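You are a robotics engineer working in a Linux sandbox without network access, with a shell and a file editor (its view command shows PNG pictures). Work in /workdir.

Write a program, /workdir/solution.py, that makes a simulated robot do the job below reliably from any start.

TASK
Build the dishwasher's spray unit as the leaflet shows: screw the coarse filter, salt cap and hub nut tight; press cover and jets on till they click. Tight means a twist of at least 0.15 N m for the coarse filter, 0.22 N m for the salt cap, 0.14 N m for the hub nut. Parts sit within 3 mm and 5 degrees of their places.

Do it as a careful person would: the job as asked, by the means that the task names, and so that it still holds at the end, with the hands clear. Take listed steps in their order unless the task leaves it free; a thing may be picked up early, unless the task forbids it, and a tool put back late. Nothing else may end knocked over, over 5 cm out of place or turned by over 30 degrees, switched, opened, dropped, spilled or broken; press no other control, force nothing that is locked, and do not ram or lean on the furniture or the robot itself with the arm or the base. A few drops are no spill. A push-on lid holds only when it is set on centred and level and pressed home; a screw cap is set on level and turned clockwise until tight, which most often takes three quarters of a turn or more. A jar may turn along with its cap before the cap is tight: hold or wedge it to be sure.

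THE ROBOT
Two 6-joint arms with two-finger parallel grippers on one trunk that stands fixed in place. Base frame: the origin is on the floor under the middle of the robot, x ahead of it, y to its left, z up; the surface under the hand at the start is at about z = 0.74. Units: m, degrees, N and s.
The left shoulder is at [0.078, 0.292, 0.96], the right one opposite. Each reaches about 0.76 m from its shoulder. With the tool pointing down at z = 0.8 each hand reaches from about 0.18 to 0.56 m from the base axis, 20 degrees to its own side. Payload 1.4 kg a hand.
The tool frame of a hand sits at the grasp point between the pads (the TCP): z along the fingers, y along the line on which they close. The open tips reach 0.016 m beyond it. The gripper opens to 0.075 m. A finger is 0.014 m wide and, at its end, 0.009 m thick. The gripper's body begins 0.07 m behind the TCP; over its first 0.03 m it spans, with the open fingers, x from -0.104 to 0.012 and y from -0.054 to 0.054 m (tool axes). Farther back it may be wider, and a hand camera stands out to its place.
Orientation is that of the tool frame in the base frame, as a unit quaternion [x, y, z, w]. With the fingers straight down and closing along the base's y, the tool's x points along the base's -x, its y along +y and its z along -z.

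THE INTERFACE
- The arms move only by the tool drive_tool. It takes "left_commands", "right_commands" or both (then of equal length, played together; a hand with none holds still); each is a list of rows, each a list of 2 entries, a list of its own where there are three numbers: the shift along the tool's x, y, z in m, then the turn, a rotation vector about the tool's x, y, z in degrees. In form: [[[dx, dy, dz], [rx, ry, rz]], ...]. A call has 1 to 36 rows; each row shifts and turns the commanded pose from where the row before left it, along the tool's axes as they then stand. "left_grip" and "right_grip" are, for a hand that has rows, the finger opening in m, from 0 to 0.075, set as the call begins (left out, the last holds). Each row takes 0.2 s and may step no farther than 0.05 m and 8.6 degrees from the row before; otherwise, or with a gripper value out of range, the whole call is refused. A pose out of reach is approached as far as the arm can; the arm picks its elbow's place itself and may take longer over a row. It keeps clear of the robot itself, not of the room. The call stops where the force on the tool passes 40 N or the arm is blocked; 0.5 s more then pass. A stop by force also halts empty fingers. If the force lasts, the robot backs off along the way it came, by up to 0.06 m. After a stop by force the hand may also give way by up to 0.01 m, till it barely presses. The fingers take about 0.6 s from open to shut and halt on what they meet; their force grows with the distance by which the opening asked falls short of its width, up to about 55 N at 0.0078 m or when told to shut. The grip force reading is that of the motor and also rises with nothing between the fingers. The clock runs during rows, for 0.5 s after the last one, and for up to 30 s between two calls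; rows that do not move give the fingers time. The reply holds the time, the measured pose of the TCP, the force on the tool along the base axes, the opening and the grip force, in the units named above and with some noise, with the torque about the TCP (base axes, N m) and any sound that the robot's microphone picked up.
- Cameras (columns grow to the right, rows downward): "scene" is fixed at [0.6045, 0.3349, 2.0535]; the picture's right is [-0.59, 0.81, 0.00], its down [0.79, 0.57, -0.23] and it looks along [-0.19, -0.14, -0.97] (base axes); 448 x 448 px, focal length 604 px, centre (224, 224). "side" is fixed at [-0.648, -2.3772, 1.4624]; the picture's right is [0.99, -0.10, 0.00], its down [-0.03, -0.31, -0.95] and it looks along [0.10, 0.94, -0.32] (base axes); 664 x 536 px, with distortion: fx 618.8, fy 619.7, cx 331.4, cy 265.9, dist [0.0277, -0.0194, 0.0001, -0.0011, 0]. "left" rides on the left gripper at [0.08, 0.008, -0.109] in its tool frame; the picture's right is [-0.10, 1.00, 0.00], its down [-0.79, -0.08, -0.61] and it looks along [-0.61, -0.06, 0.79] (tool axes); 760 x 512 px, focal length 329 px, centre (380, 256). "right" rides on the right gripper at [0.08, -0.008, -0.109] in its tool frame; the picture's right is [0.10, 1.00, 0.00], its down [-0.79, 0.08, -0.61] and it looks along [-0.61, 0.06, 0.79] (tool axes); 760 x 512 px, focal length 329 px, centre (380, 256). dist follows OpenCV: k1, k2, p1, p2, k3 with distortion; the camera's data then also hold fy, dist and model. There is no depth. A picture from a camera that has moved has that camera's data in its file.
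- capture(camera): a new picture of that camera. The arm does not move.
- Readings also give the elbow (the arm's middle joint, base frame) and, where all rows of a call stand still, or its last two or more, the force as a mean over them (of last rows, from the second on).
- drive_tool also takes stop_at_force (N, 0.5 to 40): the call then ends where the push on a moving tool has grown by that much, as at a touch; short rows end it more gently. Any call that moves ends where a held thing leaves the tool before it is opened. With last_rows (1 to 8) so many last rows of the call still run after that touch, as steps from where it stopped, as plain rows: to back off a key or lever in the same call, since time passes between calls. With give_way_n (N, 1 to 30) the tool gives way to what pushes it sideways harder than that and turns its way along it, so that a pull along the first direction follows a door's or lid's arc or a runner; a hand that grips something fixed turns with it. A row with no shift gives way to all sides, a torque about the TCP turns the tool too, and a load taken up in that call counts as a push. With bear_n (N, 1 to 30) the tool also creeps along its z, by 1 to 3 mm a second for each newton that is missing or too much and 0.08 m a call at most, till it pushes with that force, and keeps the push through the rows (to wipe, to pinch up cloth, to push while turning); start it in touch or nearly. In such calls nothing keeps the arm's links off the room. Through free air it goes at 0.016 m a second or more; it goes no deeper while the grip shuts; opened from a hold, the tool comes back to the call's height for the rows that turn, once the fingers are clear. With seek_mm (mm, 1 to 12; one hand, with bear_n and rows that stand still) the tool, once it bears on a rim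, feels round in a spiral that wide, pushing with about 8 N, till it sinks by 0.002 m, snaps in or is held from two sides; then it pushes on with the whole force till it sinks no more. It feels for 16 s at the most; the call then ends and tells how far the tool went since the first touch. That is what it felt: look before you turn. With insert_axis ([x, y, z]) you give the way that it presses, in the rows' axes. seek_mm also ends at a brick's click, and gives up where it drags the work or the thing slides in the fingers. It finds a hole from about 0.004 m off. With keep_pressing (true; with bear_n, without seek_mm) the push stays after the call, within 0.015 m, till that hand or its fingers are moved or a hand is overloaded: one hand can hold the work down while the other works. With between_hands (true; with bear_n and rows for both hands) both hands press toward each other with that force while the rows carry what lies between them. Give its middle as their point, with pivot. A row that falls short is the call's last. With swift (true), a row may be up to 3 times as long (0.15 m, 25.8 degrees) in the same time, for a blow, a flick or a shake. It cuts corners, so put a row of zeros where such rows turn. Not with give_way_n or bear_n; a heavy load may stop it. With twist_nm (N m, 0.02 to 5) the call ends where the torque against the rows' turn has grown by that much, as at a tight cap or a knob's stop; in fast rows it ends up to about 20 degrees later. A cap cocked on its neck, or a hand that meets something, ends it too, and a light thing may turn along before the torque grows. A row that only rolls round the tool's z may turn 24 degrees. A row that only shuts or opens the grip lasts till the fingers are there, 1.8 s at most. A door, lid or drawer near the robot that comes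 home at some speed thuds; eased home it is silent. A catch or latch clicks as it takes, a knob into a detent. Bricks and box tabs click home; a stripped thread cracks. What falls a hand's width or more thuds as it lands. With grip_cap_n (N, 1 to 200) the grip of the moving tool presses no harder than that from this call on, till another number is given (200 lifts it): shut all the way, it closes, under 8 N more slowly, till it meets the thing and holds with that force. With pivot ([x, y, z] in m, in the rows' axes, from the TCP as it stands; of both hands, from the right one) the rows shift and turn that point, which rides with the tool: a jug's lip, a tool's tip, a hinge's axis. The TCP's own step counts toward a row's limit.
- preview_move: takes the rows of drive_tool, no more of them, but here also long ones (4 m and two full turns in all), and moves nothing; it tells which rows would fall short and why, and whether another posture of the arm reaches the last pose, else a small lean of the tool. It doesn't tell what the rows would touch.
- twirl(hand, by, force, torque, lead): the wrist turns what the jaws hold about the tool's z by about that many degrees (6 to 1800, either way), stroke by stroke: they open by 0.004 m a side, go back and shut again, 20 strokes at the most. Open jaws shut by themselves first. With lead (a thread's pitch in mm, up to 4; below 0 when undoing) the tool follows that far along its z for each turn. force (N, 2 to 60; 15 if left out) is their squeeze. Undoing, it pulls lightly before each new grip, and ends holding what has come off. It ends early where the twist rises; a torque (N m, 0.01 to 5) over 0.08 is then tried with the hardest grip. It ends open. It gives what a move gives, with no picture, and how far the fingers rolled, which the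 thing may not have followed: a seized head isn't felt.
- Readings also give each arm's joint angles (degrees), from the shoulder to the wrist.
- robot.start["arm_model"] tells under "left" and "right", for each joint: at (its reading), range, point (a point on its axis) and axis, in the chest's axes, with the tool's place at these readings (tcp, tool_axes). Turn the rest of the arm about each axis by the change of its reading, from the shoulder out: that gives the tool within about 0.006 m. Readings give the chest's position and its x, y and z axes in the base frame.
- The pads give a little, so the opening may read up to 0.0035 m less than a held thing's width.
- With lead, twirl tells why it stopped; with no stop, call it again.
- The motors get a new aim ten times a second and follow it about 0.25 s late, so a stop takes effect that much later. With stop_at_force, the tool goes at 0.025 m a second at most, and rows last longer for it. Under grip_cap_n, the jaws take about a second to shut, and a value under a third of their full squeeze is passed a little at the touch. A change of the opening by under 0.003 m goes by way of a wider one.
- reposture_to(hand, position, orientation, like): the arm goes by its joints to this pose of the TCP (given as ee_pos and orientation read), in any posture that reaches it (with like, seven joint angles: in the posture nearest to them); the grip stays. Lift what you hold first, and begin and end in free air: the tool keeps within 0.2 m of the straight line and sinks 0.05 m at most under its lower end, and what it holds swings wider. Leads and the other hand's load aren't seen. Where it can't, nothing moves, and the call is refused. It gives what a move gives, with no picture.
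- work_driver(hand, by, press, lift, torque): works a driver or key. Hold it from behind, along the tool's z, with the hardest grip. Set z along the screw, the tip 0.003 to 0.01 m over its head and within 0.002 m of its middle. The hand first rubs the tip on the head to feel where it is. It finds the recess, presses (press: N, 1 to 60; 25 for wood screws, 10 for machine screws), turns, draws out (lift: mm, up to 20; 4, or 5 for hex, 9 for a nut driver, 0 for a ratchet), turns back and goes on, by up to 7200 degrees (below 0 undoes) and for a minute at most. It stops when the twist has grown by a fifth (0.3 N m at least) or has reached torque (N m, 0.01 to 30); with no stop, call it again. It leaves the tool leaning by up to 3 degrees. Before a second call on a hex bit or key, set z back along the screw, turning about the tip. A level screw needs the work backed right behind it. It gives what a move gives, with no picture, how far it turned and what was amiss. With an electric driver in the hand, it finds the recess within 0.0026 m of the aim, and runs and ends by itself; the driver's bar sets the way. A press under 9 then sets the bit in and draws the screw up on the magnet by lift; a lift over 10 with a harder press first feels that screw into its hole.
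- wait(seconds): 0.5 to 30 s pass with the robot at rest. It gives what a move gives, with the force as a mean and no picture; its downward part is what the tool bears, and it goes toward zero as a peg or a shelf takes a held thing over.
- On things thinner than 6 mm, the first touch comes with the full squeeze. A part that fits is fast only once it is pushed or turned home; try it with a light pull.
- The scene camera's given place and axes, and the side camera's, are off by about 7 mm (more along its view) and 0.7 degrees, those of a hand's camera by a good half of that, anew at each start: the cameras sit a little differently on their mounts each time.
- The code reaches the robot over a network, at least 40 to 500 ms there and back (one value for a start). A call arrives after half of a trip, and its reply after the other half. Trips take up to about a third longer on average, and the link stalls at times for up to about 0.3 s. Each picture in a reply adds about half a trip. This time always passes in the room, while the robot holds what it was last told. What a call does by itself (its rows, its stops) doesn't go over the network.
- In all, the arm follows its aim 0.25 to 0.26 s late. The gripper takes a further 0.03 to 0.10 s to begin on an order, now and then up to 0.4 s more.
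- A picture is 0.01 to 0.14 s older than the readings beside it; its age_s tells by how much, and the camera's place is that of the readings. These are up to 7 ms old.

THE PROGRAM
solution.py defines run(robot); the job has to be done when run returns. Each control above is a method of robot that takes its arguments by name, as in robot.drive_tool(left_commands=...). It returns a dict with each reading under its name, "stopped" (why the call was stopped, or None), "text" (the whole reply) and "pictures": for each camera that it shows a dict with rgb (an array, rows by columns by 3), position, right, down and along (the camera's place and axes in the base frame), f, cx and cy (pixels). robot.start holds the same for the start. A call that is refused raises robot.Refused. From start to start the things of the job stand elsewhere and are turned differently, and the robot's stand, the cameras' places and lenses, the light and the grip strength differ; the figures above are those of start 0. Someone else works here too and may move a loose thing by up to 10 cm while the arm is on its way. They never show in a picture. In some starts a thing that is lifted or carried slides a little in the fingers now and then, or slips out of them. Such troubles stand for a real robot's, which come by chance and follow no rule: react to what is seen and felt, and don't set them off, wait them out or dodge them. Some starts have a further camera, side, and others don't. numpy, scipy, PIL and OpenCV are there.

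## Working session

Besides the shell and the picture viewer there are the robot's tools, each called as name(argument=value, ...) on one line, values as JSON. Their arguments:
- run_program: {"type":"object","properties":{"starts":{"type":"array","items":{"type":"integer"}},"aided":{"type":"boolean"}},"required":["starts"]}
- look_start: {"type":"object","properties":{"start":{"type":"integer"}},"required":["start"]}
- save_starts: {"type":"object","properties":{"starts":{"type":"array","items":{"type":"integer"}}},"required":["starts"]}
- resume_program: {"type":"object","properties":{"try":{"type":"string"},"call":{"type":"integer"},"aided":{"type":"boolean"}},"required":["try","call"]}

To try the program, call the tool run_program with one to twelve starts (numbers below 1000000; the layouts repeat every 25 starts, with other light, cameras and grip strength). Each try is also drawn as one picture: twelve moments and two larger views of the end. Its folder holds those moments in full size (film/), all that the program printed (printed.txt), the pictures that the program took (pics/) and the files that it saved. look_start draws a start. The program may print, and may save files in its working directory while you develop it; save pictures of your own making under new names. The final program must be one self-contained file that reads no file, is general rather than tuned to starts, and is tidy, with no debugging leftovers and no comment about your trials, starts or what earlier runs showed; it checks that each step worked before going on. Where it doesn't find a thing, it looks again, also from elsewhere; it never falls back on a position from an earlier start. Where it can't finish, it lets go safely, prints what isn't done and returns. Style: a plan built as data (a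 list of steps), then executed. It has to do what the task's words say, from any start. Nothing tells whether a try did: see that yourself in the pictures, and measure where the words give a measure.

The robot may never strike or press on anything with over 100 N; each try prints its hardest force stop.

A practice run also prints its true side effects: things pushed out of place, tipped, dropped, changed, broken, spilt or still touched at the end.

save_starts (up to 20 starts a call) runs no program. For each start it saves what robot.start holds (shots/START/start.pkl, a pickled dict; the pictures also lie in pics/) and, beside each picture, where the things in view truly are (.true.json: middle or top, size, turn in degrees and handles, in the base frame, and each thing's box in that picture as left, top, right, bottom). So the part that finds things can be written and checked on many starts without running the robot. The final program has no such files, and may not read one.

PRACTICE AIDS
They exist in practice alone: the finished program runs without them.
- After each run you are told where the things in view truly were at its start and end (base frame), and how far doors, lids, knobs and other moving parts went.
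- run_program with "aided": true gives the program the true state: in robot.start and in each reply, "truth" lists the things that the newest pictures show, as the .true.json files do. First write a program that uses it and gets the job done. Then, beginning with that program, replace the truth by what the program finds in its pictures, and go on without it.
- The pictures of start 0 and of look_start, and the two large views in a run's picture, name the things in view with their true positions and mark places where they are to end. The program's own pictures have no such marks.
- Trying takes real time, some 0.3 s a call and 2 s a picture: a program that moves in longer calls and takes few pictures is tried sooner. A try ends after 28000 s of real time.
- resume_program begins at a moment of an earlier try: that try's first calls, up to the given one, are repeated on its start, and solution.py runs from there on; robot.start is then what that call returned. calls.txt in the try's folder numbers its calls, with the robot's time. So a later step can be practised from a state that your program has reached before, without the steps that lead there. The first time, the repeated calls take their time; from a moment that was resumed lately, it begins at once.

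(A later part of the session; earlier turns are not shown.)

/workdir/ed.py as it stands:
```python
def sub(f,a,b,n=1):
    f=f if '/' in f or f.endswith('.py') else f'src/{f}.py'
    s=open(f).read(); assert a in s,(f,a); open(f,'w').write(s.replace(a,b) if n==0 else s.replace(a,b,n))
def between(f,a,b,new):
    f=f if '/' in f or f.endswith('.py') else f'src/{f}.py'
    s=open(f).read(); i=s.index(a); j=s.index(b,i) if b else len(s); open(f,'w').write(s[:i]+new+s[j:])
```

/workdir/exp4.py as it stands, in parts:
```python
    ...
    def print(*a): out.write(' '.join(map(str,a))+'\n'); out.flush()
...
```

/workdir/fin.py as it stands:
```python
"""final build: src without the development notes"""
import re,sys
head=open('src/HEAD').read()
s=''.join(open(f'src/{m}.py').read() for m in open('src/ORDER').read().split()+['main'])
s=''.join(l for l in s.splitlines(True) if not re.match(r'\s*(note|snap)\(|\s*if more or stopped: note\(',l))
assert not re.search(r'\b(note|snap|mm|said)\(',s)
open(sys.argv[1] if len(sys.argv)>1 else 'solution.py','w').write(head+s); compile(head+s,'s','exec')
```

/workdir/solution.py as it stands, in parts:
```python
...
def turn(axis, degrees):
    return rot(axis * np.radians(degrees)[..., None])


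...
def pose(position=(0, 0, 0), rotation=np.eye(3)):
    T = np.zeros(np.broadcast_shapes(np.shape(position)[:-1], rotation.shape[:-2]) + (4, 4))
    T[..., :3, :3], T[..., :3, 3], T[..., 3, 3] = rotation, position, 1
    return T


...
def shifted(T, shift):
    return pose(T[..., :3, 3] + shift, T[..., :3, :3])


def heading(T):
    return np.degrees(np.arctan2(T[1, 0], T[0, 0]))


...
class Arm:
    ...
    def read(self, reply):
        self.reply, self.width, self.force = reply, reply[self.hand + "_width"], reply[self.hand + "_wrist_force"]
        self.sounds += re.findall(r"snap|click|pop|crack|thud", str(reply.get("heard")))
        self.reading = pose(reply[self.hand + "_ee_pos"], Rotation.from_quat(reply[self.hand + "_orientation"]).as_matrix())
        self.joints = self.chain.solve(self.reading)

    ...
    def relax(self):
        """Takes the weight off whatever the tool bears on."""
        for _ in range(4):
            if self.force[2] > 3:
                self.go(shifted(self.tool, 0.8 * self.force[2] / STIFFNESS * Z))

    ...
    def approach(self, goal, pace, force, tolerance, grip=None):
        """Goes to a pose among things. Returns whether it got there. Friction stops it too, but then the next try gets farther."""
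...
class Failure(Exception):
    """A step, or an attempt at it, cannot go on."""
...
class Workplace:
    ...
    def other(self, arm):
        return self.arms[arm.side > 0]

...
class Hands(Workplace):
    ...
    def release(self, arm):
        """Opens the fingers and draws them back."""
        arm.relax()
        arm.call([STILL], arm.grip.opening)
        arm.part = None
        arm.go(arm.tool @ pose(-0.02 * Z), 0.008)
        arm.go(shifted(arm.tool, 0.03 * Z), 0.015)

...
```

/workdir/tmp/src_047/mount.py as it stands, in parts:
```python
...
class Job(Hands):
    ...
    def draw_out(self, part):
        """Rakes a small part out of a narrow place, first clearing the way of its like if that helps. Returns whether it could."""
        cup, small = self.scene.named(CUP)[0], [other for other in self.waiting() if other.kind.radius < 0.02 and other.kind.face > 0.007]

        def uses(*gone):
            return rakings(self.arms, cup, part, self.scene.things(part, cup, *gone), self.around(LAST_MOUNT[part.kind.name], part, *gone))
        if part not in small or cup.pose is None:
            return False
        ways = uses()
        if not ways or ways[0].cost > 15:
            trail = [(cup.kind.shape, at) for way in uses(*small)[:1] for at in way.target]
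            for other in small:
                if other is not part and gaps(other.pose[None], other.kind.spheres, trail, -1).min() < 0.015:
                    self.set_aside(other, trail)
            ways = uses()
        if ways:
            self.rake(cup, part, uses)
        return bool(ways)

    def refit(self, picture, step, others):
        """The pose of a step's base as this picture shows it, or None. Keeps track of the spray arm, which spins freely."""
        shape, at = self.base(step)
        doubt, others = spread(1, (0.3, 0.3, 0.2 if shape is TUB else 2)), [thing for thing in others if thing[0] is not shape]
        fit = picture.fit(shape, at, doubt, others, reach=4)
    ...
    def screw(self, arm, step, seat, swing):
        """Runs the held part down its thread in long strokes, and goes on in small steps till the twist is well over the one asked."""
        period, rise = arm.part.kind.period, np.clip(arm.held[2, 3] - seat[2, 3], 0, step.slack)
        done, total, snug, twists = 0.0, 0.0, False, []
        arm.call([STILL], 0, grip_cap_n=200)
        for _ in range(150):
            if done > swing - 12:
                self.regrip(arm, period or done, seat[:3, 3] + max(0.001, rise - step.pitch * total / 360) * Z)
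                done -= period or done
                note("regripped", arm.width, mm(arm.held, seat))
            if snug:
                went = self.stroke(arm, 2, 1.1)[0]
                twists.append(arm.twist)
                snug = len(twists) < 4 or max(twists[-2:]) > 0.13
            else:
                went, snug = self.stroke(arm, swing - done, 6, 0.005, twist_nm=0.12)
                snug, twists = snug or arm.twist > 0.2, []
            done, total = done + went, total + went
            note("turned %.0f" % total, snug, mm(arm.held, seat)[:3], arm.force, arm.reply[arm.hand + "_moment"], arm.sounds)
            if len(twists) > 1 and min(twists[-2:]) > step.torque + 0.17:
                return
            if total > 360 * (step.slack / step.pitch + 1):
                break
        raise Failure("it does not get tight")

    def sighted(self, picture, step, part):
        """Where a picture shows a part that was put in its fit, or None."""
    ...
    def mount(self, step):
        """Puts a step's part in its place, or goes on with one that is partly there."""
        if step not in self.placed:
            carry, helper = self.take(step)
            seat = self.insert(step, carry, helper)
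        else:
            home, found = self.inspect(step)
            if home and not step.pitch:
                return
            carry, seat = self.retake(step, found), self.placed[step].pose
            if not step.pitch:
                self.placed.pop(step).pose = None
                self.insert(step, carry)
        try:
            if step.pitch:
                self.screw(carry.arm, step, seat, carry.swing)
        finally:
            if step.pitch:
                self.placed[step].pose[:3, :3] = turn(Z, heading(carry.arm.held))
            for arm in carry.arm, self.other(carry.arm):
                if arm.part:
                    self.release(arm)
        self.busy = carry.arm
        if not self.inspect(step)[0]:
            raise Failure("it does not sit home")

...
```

```bash
cd /workdir && cat > tmp/e4.py <<'EOF'
from ed import *
sub('mount','''"""Runs the held part down its thread in long strokes, and goes on in small steps till the twist is well over the one asked."""''',
 '''"""Runs the held part down its thread in long strokes, then in small steps. Returns whether the twist got well over the one asked."""''')
sub('mount','''> step.torque + 0.17:
                return
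''','''> step.torque + 0.17:
                return True
''')
sub('mount','''        raise Failure("it does not get tight")

''','''        return False

    def tighten(self, step, carry, seat):
        """Screws the held part tight. One that only spins and comes off at a light pull has missed its thread, and is mounted anew."""
        arm = carry.arm
        try:
            if self.screw(arm, step, seat, carry.swing):
                return
        finally:
            self.placed[step].pose[:3, :3] = turn(Z, heading(arm.held))
        arm.relax()
        if arm.approach(shifted(arm.tool, 0.02 * Z), 0.004, 8, 0.002) and arm.gripping:
            self.placed.pop(step).pose = None
        raise Failure("it does not get tight")

''')
between('mount','''        try:
            if step.pitch:
                self.screw(''','''        self.busy = carry.arm''','''        if step.pitch:
            self.tighten(step, carry, seat)
        for arm in carry.arm, self.other(carry.arm):
            if arm.part:
                self.release(arm)
''')
EOF
python3 -c "exec(open('tmp/e4.py').read())" && python3 fin.py && python3 lint.py solution.py && python3 solution.py && cp -r src tmp/src_048 && diff tmp/src_047/mount.py src/mount.py; grep -n "open(\|pickle\|imwrite\|note\b\|snap(\|truth\|print(" solution.py
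```

```text
longest line 166 10
269c269
<         """Runs the held part down its thread in long strokes, and goes on in small steps till the twist is well over the one asked."""
---
>         """Runs the held part down its thread in long strokes, then in small steps. Returns whether the twist got well over the one asked."""
288c288
<                 return
---
>                 return True
290a291,303
>         return False
> 
>     def tighten(self, step, carry, seat):
>         """Screws the held part tight. One that only spins and comes off at a light pull has missed its thread, and is mounted anew."""
>         arm = carry.arm
>         try:
>             if self.screw(arm, step, seat, carry.swing):
>                 return
>         finally:
>             self.placed[step].pose[:3, :3] = turn(Z, heading(arm.held))
>         arm.relax()
>         if arm.approach(shifted(arm.tool, 0.02 * Z), 0.004, 8, 0.002) and arm.gripping:
>             self.placed.pop(step).pose = None
380,388c393,397
<         try:
<             if step.pitch:
<                 self.screw(carry.arm, step, seat, carry.swing)
<         finally:
<             if step.pitch:
<                 self.placed[step].pose[:3, :3] = turn(Z, heading(carry.arm.held))
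<             for arm in carry.arm, self.other(carry.arm):
<                 if arm.part:
<                     self.release(arm)
---
>         if step.pitch:
>             self.tighten(step, carry, seat)
>         for arm in carry.arm, self.other(carry.arm):
>             if arm.part:
>                 self.release(arm)
2256:                print(f"Mishap at '{step}': {mishap}.")
2267:                print(f"The {arm.hand} hand could not withdraw: {mishap}.")
2281:        print("The spray unit is built.")
2283:        print(failure, "Not done:", ", ".join(str(step) for step in open_steps if step.needed))
```

run_program(starts=[401,404,406,409,411,414,417,419,421,424])

```text
start 401: the program ran to its end; ended at 1627 s after 809 calls; force stops 0; side effects: none; picture: runs/048_start401/film.png
truly, at the start (base frame, m): drain valve middle [0.272, -0.008, 0.751], turned 61.0 degrees; mesh plate middle [0.338, 0.47, 0.749], turned -82.0 degrees; fine filter middle [0.552, 0.206, 0.773], turned 139.0 degrees; salt seal middle [0.45, -0.017, 0.756], turned -87.0 degrees; bearing washer middle [0.453, -0.091, 0.757], turned -87.0 degrees; spray arm middle [0.529, 0.435, 0.749], turned -64.0 degrees; pump cover middle [0.301, -0.12, 0.748], turned 168.0 degrees; coarse filter middle [0.554, 0.107, 0.768], turned 135.0 degrees; salt cap middle [0.557, -0.191, 0.75], turned -4.0 degrees; hub nut middle [0.372, -0.069, 0.749], turned -85.0 degrees; orange jet middle [0.297, 0.044, 0.748], turned 178.0 degrees; orange jet middle [0.502, -0.144, 0.748], turned -20.0 degrees; white jet middle [0.536, -0.093, 0.746], turned 106.0 degrees; white jet middle [0.45, -0.143, 0.746], turned -108.0 degrees; crumb catcher middle [0.31, -0.225, 0.765], turned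 -90.0 degrees; trap body middle [0.418, -0.275, 0.779], turned 80.0 degrees
truly, at the end (base frame, m): drain valve middle [0.323, 0.225, 0.792], turned -166.0 degrees; mesh plate middle [0.36, 0.235, 0.824], turned -90.0 degrees; fine filter middle [0.36, 0.28, 0.793], turned -102.0 degrees; salt seal middle [0.359, 0.107, 0.817], turned -4.0 degrees; bearing washer middle [0.36, 0.186, 0.841], turned 177.0 degrees; spray arm middle [0.36, 0.185, 0.853], turned 91.0 degrees; pump cover middle [0.324, 0.225, 0.803], turned -97.0 degrees; coarse filter middle [0.36, 0.28, 0.814], turned -9.0 degrees; salt cap middle [0.36, 0.107, 0.83], turned 125.0 degrees; hub nut middle [0.36, 0.185, 0.87], turned -76.0 degrees; orange jet middle [0.362, 0.055, 0.864], turned 161.0 degrees; white jet middle [0.359, 0.257, 0.862], turned -37.0 degrees; white jet middle [0.361, 0.113, 0.863], turned -172.0 degrees; trap bottom middle [0.31, -0.315, 0.768], turned -78.0 degrees; crumb catcher middle [0.31, -0.225, 0.765], turned -90.0 degrees; trap body middle [0.418, -0.275, 0.779], turned 80.0 degrees
The spray unit is built.

start 404: the program ran to its end; ended at 1914 s after 897 calls; force stops 0; side effects: none; picture: runs/048_start404/film.png
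truly, at the start (base frame, m): drain valve middle [0.26, -0.131, 0.751], turned -138.0 degrees; mesh plate middle [0.285, 0.321, 0.749], turned -16.0 degrees; fine filter middle [0.533, -0.076, 0.773], turned -32.0 degrees; salt seal middle [0.285, -0.215, 0.756], turned -93.0 degrees; bearing washer middle [0.281, -0.289, 0.757], turned -93.0 degrees; spray arm middle [0.457, 0.194, 0.749], turned -82.0 degrees; pump cover middle [0.481, 0.002, 0.748], turned 100.0 degrees; coarse filter middle [0.551, 0.174, 0.768], turned -2.0 degrees; salt cap middle [0.51, -0.178, 0.75], turned 68.0 degrees; hub nut middle [0.45, -0.299, 0.749], turned -78.0 degrees; orange jet middle [0.213, 0.09, 0.748], turned 85.0 degrees; orange jet middle [0.314, -0.148, 0.748], turned 128.0 degrees; white jet middle [0.212, -0.197, 0.746], turned 97.0 degrees; white jet middle [0.204, 0.02, 0.746], turned 69.0 degrees; washer rest middle [0.283, -0.247, 0.747], turned -93.0 degrees; crumb catcher middle [0.26, -0.375, 0.765], turned -90.0 degrees
truly, at the end (base frame, m): mesh plate middle [0.309, 0.085, 0.824], turned -90.0 degrees; fine filter middle [0.31, 0.129, 0.793], turned 60.0 degrees; salt seal middle [0.309, -0.043, 0.817], turned -51.0 degrees; bearing washer middle [0.31, 0.035, 0.841], turned -90.0 degrees; spray arm middle [0.31, 0.035, 0.853], turned -90.0 degrees; pump cover middle [0.274, 0.075, 0.803], turned -25.0 degrees; coarse filter middle [0.31, 0.13, 0.814], turned 148.0 degrees; salt cap middle [0.31, -0.043, 0.83], turned -168.0 degrees; hub nut middle [0.31, 0.035, 0.87], turned -131.0 degrees; orange jet middle [0.31, 0.165, 0.864], turned 6.0 degrees; orange jet middle [0.309, -0.095, 0.864], turned -142.0 degrees; white jet middle [0.31, 0.107, 0.863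], turned 55.0 degrees; white jet middle [0.309, -0.037, 0.862], turned 152.0 degrees; crumb catcher middle [0.26, -0.375, 0.765], turned -90.0 degrees; trap bottom middle [0.26, -0.465, 0.768], turned -78.0 degrees; trap body middle [0.368, -0.425, 0.779], turned 80.0 degrees
Mishap at 'make room on the bench': the fingers met something beside it.
Mishap at 'make room on the bench': it is not where it was.
The spray unit is built.

start 406: the program ran to its end; ended at 1774 s after 860 calls; force stops 0; side effects: none; picture: runs/048_start406/film.png
truly, at the start (base frame, m): drain valve middle [0.437, -0.167, 0.751], turned 162.0 degrees; mesh plate middle [0.356, 0.356, 0.749], turned 105.0 degrees; fine filter middle [0.447, 0.065, 0.773], turned 50.0 degrees; salt seal middle [0.319, -0.094, 0.756], turned -82.0 degrees; bearing washer middle [0.33, -0.167, 0.757], turned -82.0 degrees; spray arm middle [0.508, 0.293, 0.749], turned 83.0 degrees; pump cover middle [0.548, 0.073, 0.748], turned -2.0 degrees; coarse filter middle [0.457, -0.072, 0.768], turned -112.0 degrees; salt cap middle [0.528, -0.231, 0.75], turned 22.0 degrees; hub nut middle [0.241, -0.086, 0.749], turned -42.0 degrees; orange jet middle [0.209, 0.14, 0.748], turned -46.0 degrees; white jet middle [0.24, -0.24, 0.746], turned -26.0 degrees; white jet middle [0.296, -0.244, 0.746], turned 90.0 degrees; washer rest middle [0.324, -0.125, 0.747], turned -82.0 degrees; crumb catcher middle [0.26, -0.325, 0.765], turned -90.0 degrees; trap body middle [0.368, -0.375, 0.779], turned 80.0 degrees
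truly, at the end (base frame, m): drain valve middle [0.274, 0.125, 0.792], turned -126.0 degrees; mesh plate middle [0.31, 0.134, 0.824], turned -90.0 degrees; fine filter middle [0.31, 0.18, 0.793], turned 64.0 degrees; salt seal middle [0.31, 0.006, 0.817], turned 23.0 degrees; bearing washer middle [0.31, 0.085, 0.841], turned 161.0 degrees; spray arm middle [0.31, 0.085, 0.853], turned -89.0 degrees; pump cover middle [0.274, 0.125, 0.803], turned -32.0 degrees; coarse filter middle [0.31, 0.18, 0.814], turned -27.0 degrees; salt cap middle [0.31, 0.007, 0.83], turned 158.0 degrees; hub nut middle [0.31, 0.085, 0.87], turned -129.0 degrees; orange jet middle [0.311, -0.044, 0.864], turned -134.0 degrees; white jet middle [0.311, 0.014, 0.862], turned -56.0 degrees; white jet middle [0.309, 0.157, 0.863], turned 77.0 degrees; trap bottom middle [0.26, -0.415, 0.768], turned -78.0 degrees; crumb catcher middle [0.26, -0.325, 0.765], turned -90.0 degrees; trap body middle [0.368, -0.375, 0.779], turned 80.0 degrees
The spray unit is built.

start 409: the program ran to its end; ended at 1780 s after 916 calls; force stops 0; side effects: none; picture: runs/048_start409/film.png
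truly, at the start (base frame, m): drain valve middle [0.322, -0.175, 0.751], turned -37.0 degrees; mesh plate middle [0.423, 0.411, 0.749], turned -148.0 degrees; fine filter middle [0.55, 0.213, 0.773], turned -125.0 degrees; salt seal middle [0.505, -0.093, 0.756], turned -93.0 degrees; bearing washer middle [0.5, -0.167, 0.757], turned -93.0 degrees; spray arm middle [0.633, 0.354, 0.749], turned -89.0 degrees; pump cover middle [0.409, -0.009, 0.748], turned -117.0 degrees; coarse filter middle [0.612, -0.046, 0.768], turned -156.0 degrees; salt cap middle [0.634, -0.179, 0.75], turned -45.0 degrees; hub nut middle [0.363, -0.104, 0.749], turned -6.0 degrees; orange jet middle [0.326, -0.059, 0.748], turned 145.0 degrees; orange jet middle [0.318, 0.192, 0.748], turned -141.0 degrees; white jet middle [0.431, -0.19, 0.746], turned 6.0 degrees; white jet middle [0.331, -0.014, 0.746], turned -88.0 degrees; crumb catcher middle [0.36, -0.275, 0.765], turned -90.0 degrees; trap bottom middle [0.36, -0.365, 0.768], turned -78.0 degrees
truly, at the end (base frame, m): drain valve middle [0.374, 0.175, 0.792], turned -156.0 degrees; mesh plate middle [0.41, 0.184, 0.824], turned -90.0 degrees; fine filter middle [0.41, 0.231, 0.793], turned 120.0 degrees; salt seal middle [0.41, 0.057, 0.817], turned -89.0 degrees; bearing washer middle [0.41, 0.135, 0.841], turned -33.0 degrees; spray arm middle [0.41, 0.135, 0.853], turned 90.0 degrees; pump cover middle [0.374, 0.175, 0.803], turned -52.0 degrees; coarse filter middle [0.41, 0.23, 0.814], turned 165.0 degrees; salt cap middle [0.41, 0.057, 0.83], turned 96.0 degrees; hub nut middle [0.41, 0.135, 0.87], turned 19.0 degrees; orange jet middle [0.411, 0.005, 0.864], turned 98.0 degrees; white jet middle [0.41, 0.063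, 0.862], turned -79.0 degrees; white jet middle [0.409, 0.207, 0.863], turned -21.0 degrees; trap bottom middle [0.36, -0.365, 0.768], turned -78.0 degrees; crumb catcher middle [0.36, -0.275, 0.765], turned -90.0 degrees; trap body middle [0.468, -0.325, 0.779], turned 80.0 degrees
The spray unit is built.

start 411: the program ran to its end; ended at 1991 s after 956 calls; force stops 0; side effects: none; picture: runs/048_start411/film.png
truly, at the start (base frame, m): drain valve middle [0.493, -0.073, 0.751], turned 81.0 degrees; mesh plate middle [0.427, 0.361, 0.749], turned -105.0 degrees; fine filter middle [0.615, 0.051, 0.773], turned -87.0 degrees; salt seal middle [0.497, -0.146, 0.756], turned -78.0 degrees; bearing washer middle [0.513, -0.219, 0.757], turned -78.0 degrees; spray arm middle [0.601, 0.317, 0.749], turned 79.0 degrees; pump cover middle [0.57, 0.122, 0.748], turned 60.0 degrees; coarse filter middle [0.597, -0.073, 0.768], turned 0.0 degrees; salt cap middle [0.646, -0.189, 0.75], turned 32.0 degrees; hub nut middle [0.355, -0.144, 0.749], turned 101.0 degrees; orange jet middle [0.321, -0.19, 0.748], turned -95.0 degrees; orange jet middle [0.416, -0.055, 0.748], turned -41.0 degrees; white jet middle [0.581, -0.16, 0.746], turned 122.0 degrees; white jet middle [0.382, -0.279, 0.746], turned 98.0 degrees; crumb catcher middle [0.36, -0.325, 0.765], turned -90.0 degrees; washer rest middle [0.504, -0.178, 0.747], turned -78.0 degrees
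truly, at the end (base frame, m): drain valve middle [0.374, 0.125, 0.792], turned -92.0 degrees; mesh plate middle [0.409, 0.136, 0.824], turned -90.0 degrees; fine filter middle [0.41, 0.18, 0.793], turned -81.0 degrees; salt seal middle [0.41, 0.007, 0.817], turned -115.0 degrees; spray arm middle [0.41, 0.085, 0.853], turned -90.0 degrees; pump cover middle [0.374, 0.125, 0.803], turned 30.0 degrees; coarse filter middle [0.41, 0.18, 0.814], turned -21.0 degrees; salt cap middle [0.41, 0.007, 0.83], turned 138.0 degrees; hub nut middle [0.41, 0.085, 0.87], turned 137.0 degrees; orange jet middle [0.409, 0.215, 0.864], turned -75.0 degrees; orange jet middle [0.411, -0.045, 0.864], turned 103.0 degrees; white jet middle [0.41, 0.157, 0.863], turned -146.0 degrees; white jet middle [0.411, 0.013, 0.862], turned 3.0 degrees; trap bottom middle [0.36, -0.415, 0.768], turned -78.0 degrees; crumb catcher middle [0.36, -0.325, 0.765], turned -90.0 degrees; trap body middle [0.468, -0.375, 0.779], turned 80.0 degrees
The spray unit is built.

start 414: the program ran to its end; ended at 2073 s after 1049 calls; force stops 0; side effects: none; picture: runs/048_start414/film.png
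truly, at the start (base frame, m): drain valve middle [0.313, -0.086, 0.751], turned 138.0 degrees; mesh plate middle [0.376, 0.411, 0.749], turned -84.0 degrees; fine filter middle [0.541, 0.174, 0.773], turned -139.0 degrees; salt seal middle [0.438, -0.034, 0.756], turned -97.0 degrees; bearing washer middle [0.429, -0.108, 0.757], turned -97.0 degrees; spray arm middle [0.529, 0.388, 0.749], turned 104.0 degrees; pump cover middle [0.559, 0.086, 0.748], turned 140.0 degrees; coarse filter middle [0.62, -0.007, 0.768], turned 144.0 degrees; salt cap middle [0.647, -0.151, 0.75], turned -8.0 degrees; hub nut middle [0.528, -0.175, 0.749], turned 8.0 degrees; orange jet middle [0.617, -0.222, 0.748], turned 105.0 degrees; orange jet middle [0.326, 0.103, 0.748], turned -60.0 degrees; white jet middle [0.503, -0.044, 0.746], turned 87.0 degrees; white jet middle [0.5, -0.128, 0.746], turned 19.0 degrees; trap bottom middle [0.36, -0.365, 0.768], turned -78.0 degrees; crumb catcher middle [0.36, -0.275, 0.765], turned -90.0 degrees
truly, at the end (base frame, m): mesh plate middle [0.41, 0.185, 0.824], turned -90.0 degrees; fine filter middle [0.411, 0.23, 0.793], turned 125.0 degrees; salt seal middle [0.41, 0.057, 0.817], turned -19.0 degrees; bearing washer middle [0.41, 0.135, 0.841], turned 114.0 degrees; spray arm middle [0.41, 0.135, 0.853], turned 90.0 degrees; pump cover middle [0.374, 0.175, 0.803], turned 166.0 degrees; coarse filter middle [0.41, 0.23, 0.814], turned -14.0 degrees; salt cap middle [0.41, 0.057, 0.83], turned 80.0 degrees; hub nut middle [0.41, 0.135, 0.87], turned -116.0 degrees; orange jet middle [0.41, 0.005, 0.864], turned -81.0 degrees; orange jet middle [0.41, 0.265, 0.864], turned -54.0 degrees; white jet middle [0.41, 0.063, 0.863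], turned -40.0 degrees; white jet middle [0.41, 0.207, 0.863], turned 25.0 degrees; trap bottom middle [0.36, -0.365, 0.768], turned -78.0 degrees; crumb catcher middle [0.36, -0.275, 0.765], turned -90.0 degrees; trap body middle [0.468, -0.325, 0.779], turned 80.0 degrees
Mishap at 'press pump cover': it does not go home.
Mishap at 'screw salt cap': the fingers met something beside it.
The spray unit is built.

start 417: the program ran to its end; ended at 2336 s after 1167 calls; force stops 0; side effects: none; picture: runs/048_start417/film.png
truly, at the start (base frame, m): drain valve middle [0.456, -0.05, 0.751], turned 99.0 degrees; mesh plate middle [0.398, 0.452, 0.749], turned 77.0 degrees; fine filter middle [0.628, 0.093, 0.773], turned 168.0 degrees; salt seal middle [0.53, -0.05, 0.756], turned -87.0 degrees; bearing washer middle [0.533, -0.124, 0.757], turned -87.0 degrees; spray arm middle [0.615, 0.397, 0.749], turned -100.0 degrees; pump cover middle [0.543, 0.053, 0.748], turned -93.0 degrees; coarse filter middle [0.527, 0.195, 0.768], turned -167.0 degrees; salt cap middle [0.33, 0.007, 0.75], turned 10.0 degrees; hub nut middle [0.441, -0.183, 0.749], turned -40.0 degrees; orange jet middle [0.319, 0.198, 0.748], turned -119.0 degrees; orange jet middle [0.453, -0.132, 0.748], turned -71.0 degrees; white jet middle [0.494, 0.047, 0.746], turned -36.0 degrees; white jet middle [0.308, -0.069, 0.746], turned 66.0 degrees; crumb catcher middle [0.36, -0.225, 0.765], turned -90.0 degrees; trap bottom middle [0.36, -0.315, 0.768], turned -78.0 degrees
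truly, at the end (base frame, m): drain valve middle [0.374, 0.225, 0.792], turned 40.0 degrees; mesh plate middle [0.41, 0.235, 0.824], turned -90.0 degrees; fine filter middle [0.41, 0.28, 0.793], turned -175.0 degrees; salt seal middle [0.411, 0.107, 0.817], turned -69.0 degrees; spray arm middle [0.409, 0.185, 0.853], turned -89.0 degrees; pump cover middle [0.374, 0.225, 0.803], turned 3.0 degrees; coarse filter middle [0.41, 0.28, 0.814], turned -9.0 degrees; salt cap middle [0.41, 0.107, 0.83], turned 79.0 degrees; hub nut middle [0.41, 0.185, 0.87], turned -36.0 degrees; orange jet middle [0.411, 0.055, 0.864], turned -106.0 degrees; white jet middle [0.41, 0.113, 0.862], turned -119.0 degrees; white jet middle [0.409, 0.257, 0.863], turned 115.0 degrees; trap bottom middle [0.36, -0.315, 0.768], turned -78.0 degrees; crumb catcher middle [0.36, -0.225, 0.765], turned -90.0 degrees; trap body middle [0.468, -0.275, 0.779], turned 80.0 degrees; cone washer middle [0.585, -0.375, 0.752], turned -90.0 degrees
Mishap at 'lay drain valve': it does not go home.
Mishap at 'press white jet': the fingers met something beside it.
The spray unit is built.

start 419: the program ran to its end; ended at 1714 s after 989 calls; force stops 0; side effects: none; picture: runs/048_start419/film.png
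truly, at the start (base frame, m): drain valve middle [0.449, -0.129, 0.751], turned 71.0 degrees; mesh plate middle [0.449, 0.465, 0.749], turned 134.0 degrees; fine filter middle [0.539, 0.199, 0.773], turned 4.0 degrees; salt seal middle [0.416, 0.01, 0.756], turned -108.0 degrees; bearing washer middle [0.393, -0.06, 0.757], turned -108.0 degrees; spray arm middle [0.627, 0.401, 0.749], turned -85.0 degrees; pump cover middle [0.316, -0.035, 0.748], turned 31.0 degrees; coarse filter middle [0.613, 0.025, 0.768], turned -46.0 degrees; salt cap middle [0.576, -0.089, 0.75], turned 31.0 degrees; hub nut middle [0.385, -0.125, 0.749], turned 16.0 degrees; orange jet middle [0.308, 0.223, 0.748], turned 172.0 degrees; orange jet middle [0.331, -0.17, 0.748], turned 90.0 degrees; white jet middle [0.286, 0.054, 0.746], turned 91.0 degrees; white jet middle [0.488, -0.129, 0.746], turned -6.0 degrees; crumb catcher middle [0.36, -0.225, 0.765], turned -90.0 degrees; trap bottom middle [0.36, -0.315, 0.768], turned -78.0 degrees
truly, at the end (base frame, m): drain valve middle [0.374, 0.225, 0.792], turned 154.0 degrees; mesh plate middle [0.411, 0.235, 0.824], turned -90.0 degrees; fine filter middle [0.41, 0.281, 0.793], turned -86.0 degrees; salt seal middle [0.409, 0.107, 0.817], turned -117.0 degrees; bearing washer middle [0.41, 0.186, 0.841], turned -157.0 degrees; spray arm middle [0.41, 0.185, 0.853], turned 91.0 degrees; pump cover middle [0.374, 0.225, 0.803], turned 31.0 degrees; coarse filter middle [0.41, 0.28, 0.814], turned -3.0 degrees; salt cap middle [0.41, 0.107, 0.83], turned 82.0 degrees; hub nut middle [0.41, 0.185, 0.87], turned -179.0 degrees; orange jet middle [0.411, 0.055, 0.864], turned -143.0 degrees; orange jet middle [0.409, 0.315, 0.864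], turned 37.0 degrees; white jet middle [0.409, 0.257, 0.862], turned 175.0 degrees; white jet middle [0.411, 0.113, 0.863], turned 168.0 degrees; trap bottom middle [0.36, -0.315, 0.768], turned -78.0 degrees; crumb catcher middle [0.36, -0.225, 0.765], turned -90.0 degrees
Mishap at 'press orange jet': it is not where it was.
The spray unit is built.

start 421: the program ran to its end; ended at 1608 s after 868 calls; force stops 0; side effects: none; picture: runs/048_start421/film.png
truly, at the start (base frame, m): drain valve middle [0.335, -0.183, 0.751], turned 44.0 degrees; mesh plate middle [0.35, 0.435, 0.749], turned 167.0 degrees; fine filter middle [0.474, 0.291, 0.773], turned 54.0 degrees; salt seal middle [0.45, -0.082, 0.756], turned -97.0 degrees; bearing washer middle [0.442, -0.156, 0.757], turned -97.0 degrees; spray arm middle [0.559, 0.277, 0.749], turned -92.0 degrees; pump cover middle [0.456, 0.14, 0.748], turned 101.0 degrees; coarse filter middle [0.337, -0.047, 0.768], turned -53.0 degrees; salt cap middle [0.603, -0.051, 0.75], turned 144.0 degrees; hub nut middle [0.258, -0.143, 0.749], turned -30.0 degrees; orange jet middle [0.553, 0.082, 0.748], turned -57.0 degrees; orange jet middle [0.435, -0.209, 0.748], turned -157.0 degrees; white jet middle [0.506, 0.018, 0.746], turned 79.0 degrees; white jet middle [0.543, 0.028, 0.746], turned -43.0 degrees; crumb catcher middle [0.31, -0.275, 0.765], turned -90.0 degrees; washer rest middle [0.446, -0.114, 0.747], turned -97.0 degrees
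truly, at the end (base frame, m): drain valve middle [0.324, 0.175, 0.792], turned 45.0 degrees; mesh plate middle [0.361, 0.185, 0.824], turned -90.0 degrees; fine filter middle [0.36, 0.23, 0.793], turned 42.0 degrees; salt seal middle [0.36, 0.057, 0.817], turned 157.0 degrees; bearing washer middle [0.36, 0.135, 0.841], turned 113.0 degrees; spray arm middle [0.36, 0.136, 0.853], turned 90.0 degrees; coarse filter middle [0.36, 0.23, 0.814], turned 165.0 degrees; salt cap middle [0.36, 0.057, 0.83], turned -117.0 degrees; hub nut middle [0.36, 0.135, 0.87], turned 156.0 degrees; orange jet middle [0.361, 0.006, 0.864], turned -73.0 degrees; orange jet middle [0.36, 0.266, 0.864], turned -133.0 degrees; white jet middle [0.36, 0.208, 0.863], turned -24.0 degrees; white jet middle [0.361, 0.064, 0.862], turned 150.0 degrees; trap bottom middle [0.31, -0.365, 0.768], turned -78.0 degrees; crumb catcher middle [0.31, -0.275, 0.765], turned -90.0 degrees; trap body middle [0.418, -0.325, 0.779], turned 80.0 degrees
The spray unit is built.

start 424: the program ran to its end; ended at 1602 s after 849 calls; force stops 0; side effects: none; picture: runs/048_start424/film.png
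truly, at the start (base frame, m): drain valve middle [0.394, -0.151, 0.751], turned 110.0 degrees; mesh plate middle [0.318, 0.418, 0.749], turned 96.0 degrees; fine filter middle [0.546, 0.1, 0.773], turned 1.0 degrees; salt seal middle [0.419, -0.025, 0.756], turned -105.0 degrees; bearing washer middle [0.4, -0.097, 0.757], turned -105.0 degrees; spray arm middle [0.56, 0.325, 0.749], turned -92.0 degrees; pump cover middle [0.311, -0.118, 0.748], turned 8.0 degrees; coarse filter middle [0.476, 0.331, 0.768], turned 174.0 degrees; salt cap middle [0.517, 0.011, 0.75], turned -92.0 degrees; hub nut middle [0.591, -0.095, 0.749], turned 28.0 degrees; orange jet middle [0.512, -0.105, 0.748], turned 54.0 degrees; white jet middle [0.296, -0.053, 0.746], turned -35.0 degrees; white jet middle [0.533, -0.185, 0.746], turned 164.0 degrees; crumb catcher middle [0.31, -0.275, 0.765], turned -90.0 degrees; washer rest middle [0.411, -0.056, 0.747], turned -105.0 degrees; trap body middle [0.418, -0.325, 0.779], turned 80.0 degrees
truly, at the end (base frame, m): drain valve middle [0.324, 0.175, 0.792], turned -83.0 degrees; mesh plate middle [0.36, 0.185, 0.824], turned -90.0 degrees; fine filter middle [0.36, 0.231, 0.793], turned -109.0 degrees; salt seal middle [0.36, 0.057, 0.817], turned -39.0 degrees; bearing washer middle [0.36, 0.135, 0.841], turned 160.0 degrees; spray arm middle [0.359, 0.135, 0.853], turned -90.0 degrees; pump cover middle [0.324, 0.175, 0.803], turned 117.0 degrees; coarse filter middle [0.36, 0.23, 0.814], turned -14.0 degrees; salt cap middle [0.36, 0.057, 0.83], turned 25.0 degrees; hub nut middle [0.36, 0.135, 0.87], turned -88.0 degrees; orange jet middle [0.36, 0.005, 0.864], turned -132.0 degrees; white jet middle [0.36, 0.063, 0.862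], turned -53.0 degrees; white jet middle [0.359, 0.207, 0.862], turned 8.0 degrees; trap bottom middle [0.31, -0.365, 0.768], turned -78.0 degrees; crumb catcher middle [0.31, -0.275, 0.765], turned -90.0 degrees; trap body middle [0.418, -0.325, 0.779], turned 80.0 degrees
The spray unit is built.
```

```bash
cd /workdir && python3 fin.py tmp/final.py && cmp tmp/final.py solution.py && echo "solution.py is the tested final build" && timeout 60 python3 - <<'EOF'
import glob, cv2, numpy as np
rows=[]
for s in 401,406,409,417,424:
    fs=sorted(glob.glob(f'runs/048_start{s}/pics/*t.png'))[-3:]
    print(s,[f.split('/')[-1] for f in fs])
    ims=[cv2.resize(cv2.imread(f)[:400],(570,300),interpolation=cv2.INTER_AREA) for f in fs]
    for im,f in zip(ims,fs): cv2.putText(im,f"{s} {f.split('/')[-1]}",(5,18),0,0.6,(0,255,255),2)
    rows.append(np.hstack(ims))
cv2.imwrite('tmp/end.png',np.vstack(rows))
EOF
```

```text
solution.py is the tested final build
401 ['864_left.png', '866_left.png', '870_left.png']
406 ['915_left.png', '917_left.png', '921_left.png']
409 ['967_left.png', '970_left.png', '973_left.png']
417 ['970_right.png', '980_left.png', '991_right.png']
424 ['900_left.png', '903_left.png', '907_left.png']
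```

View /workdir/tmp/end.png

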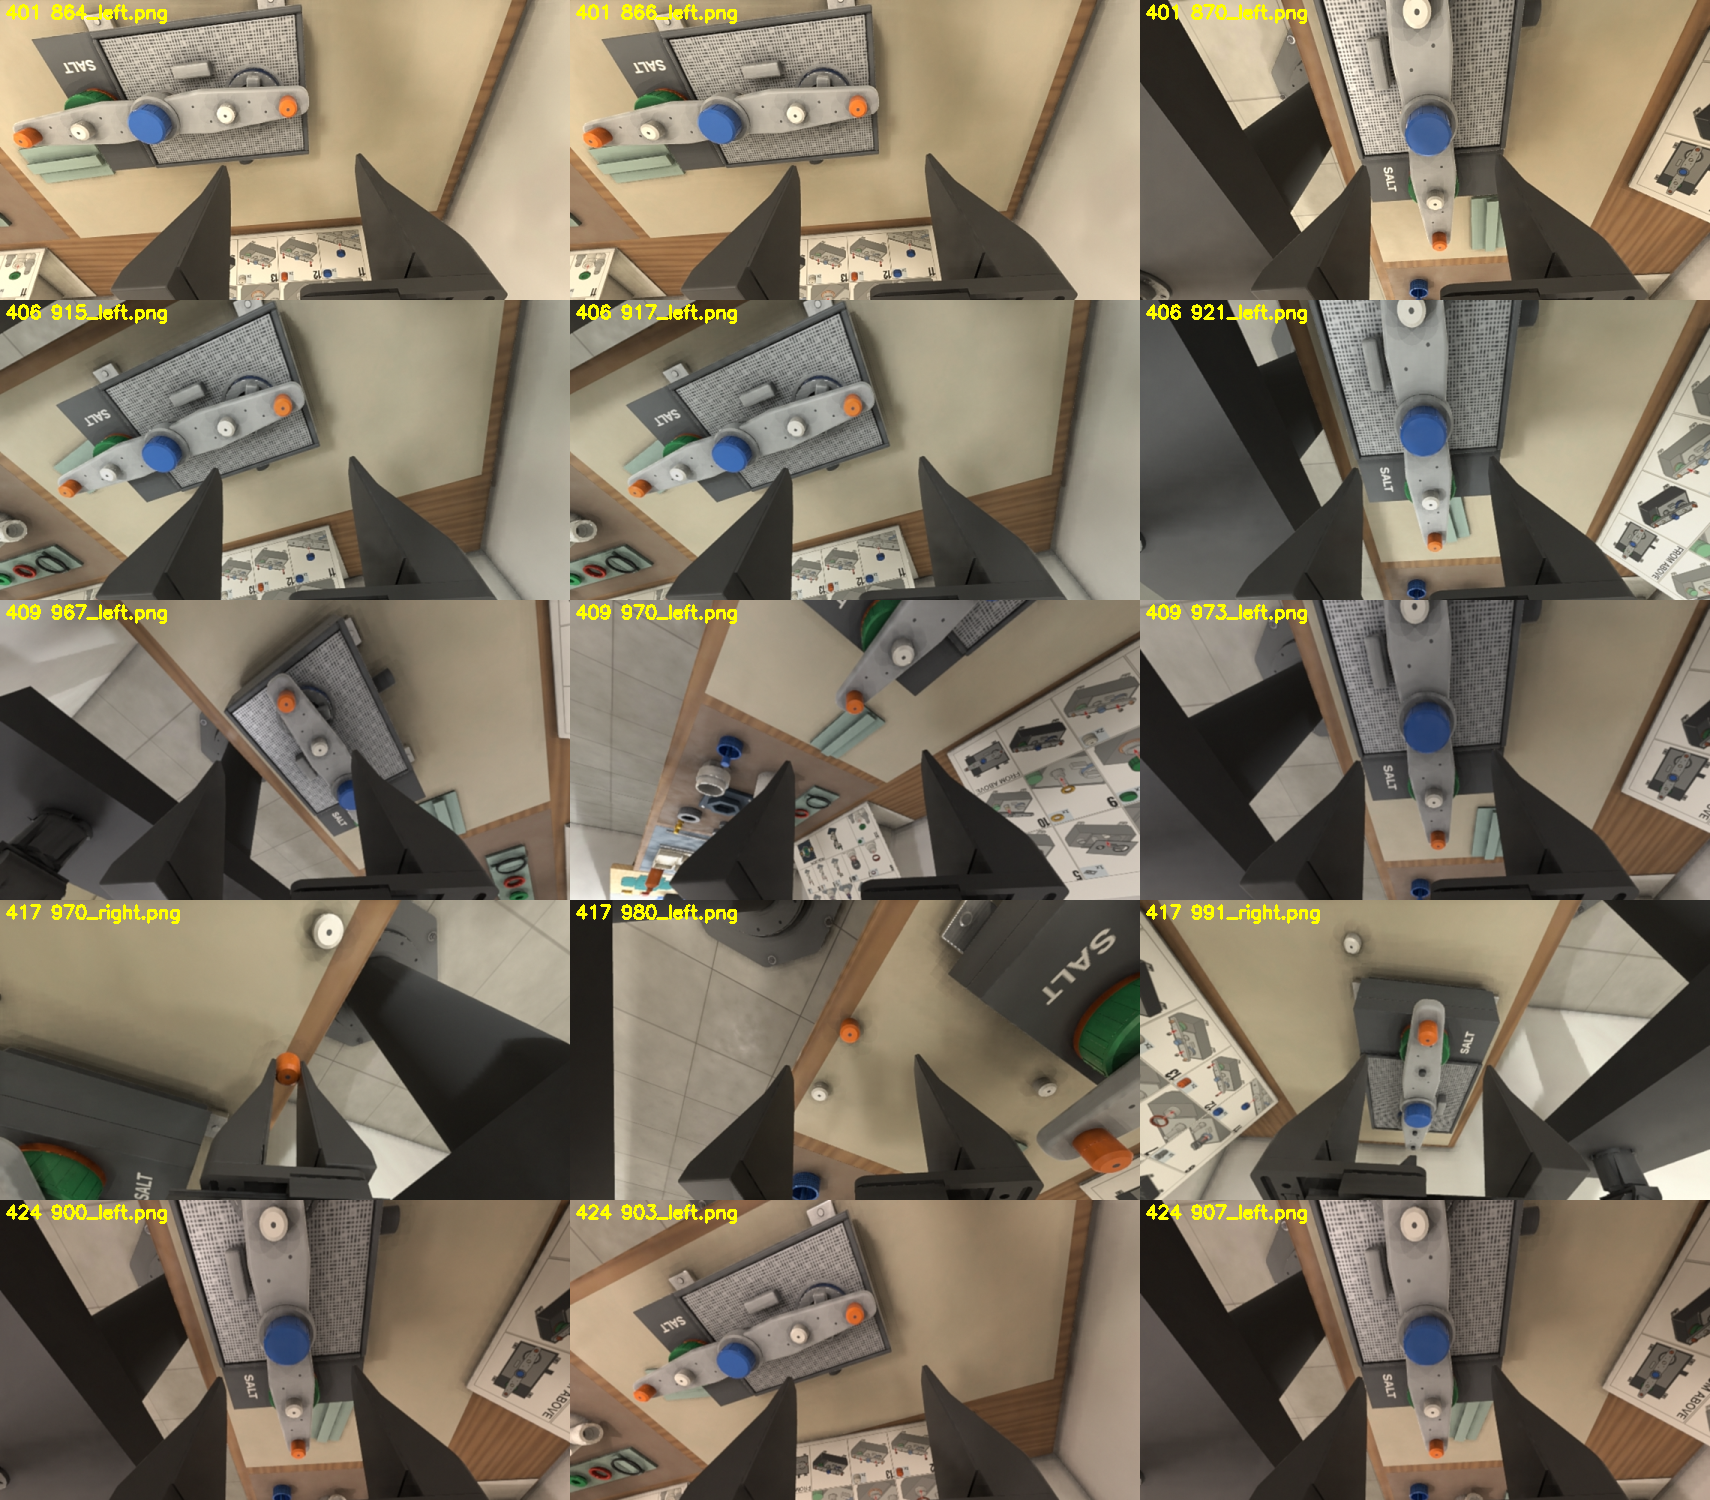

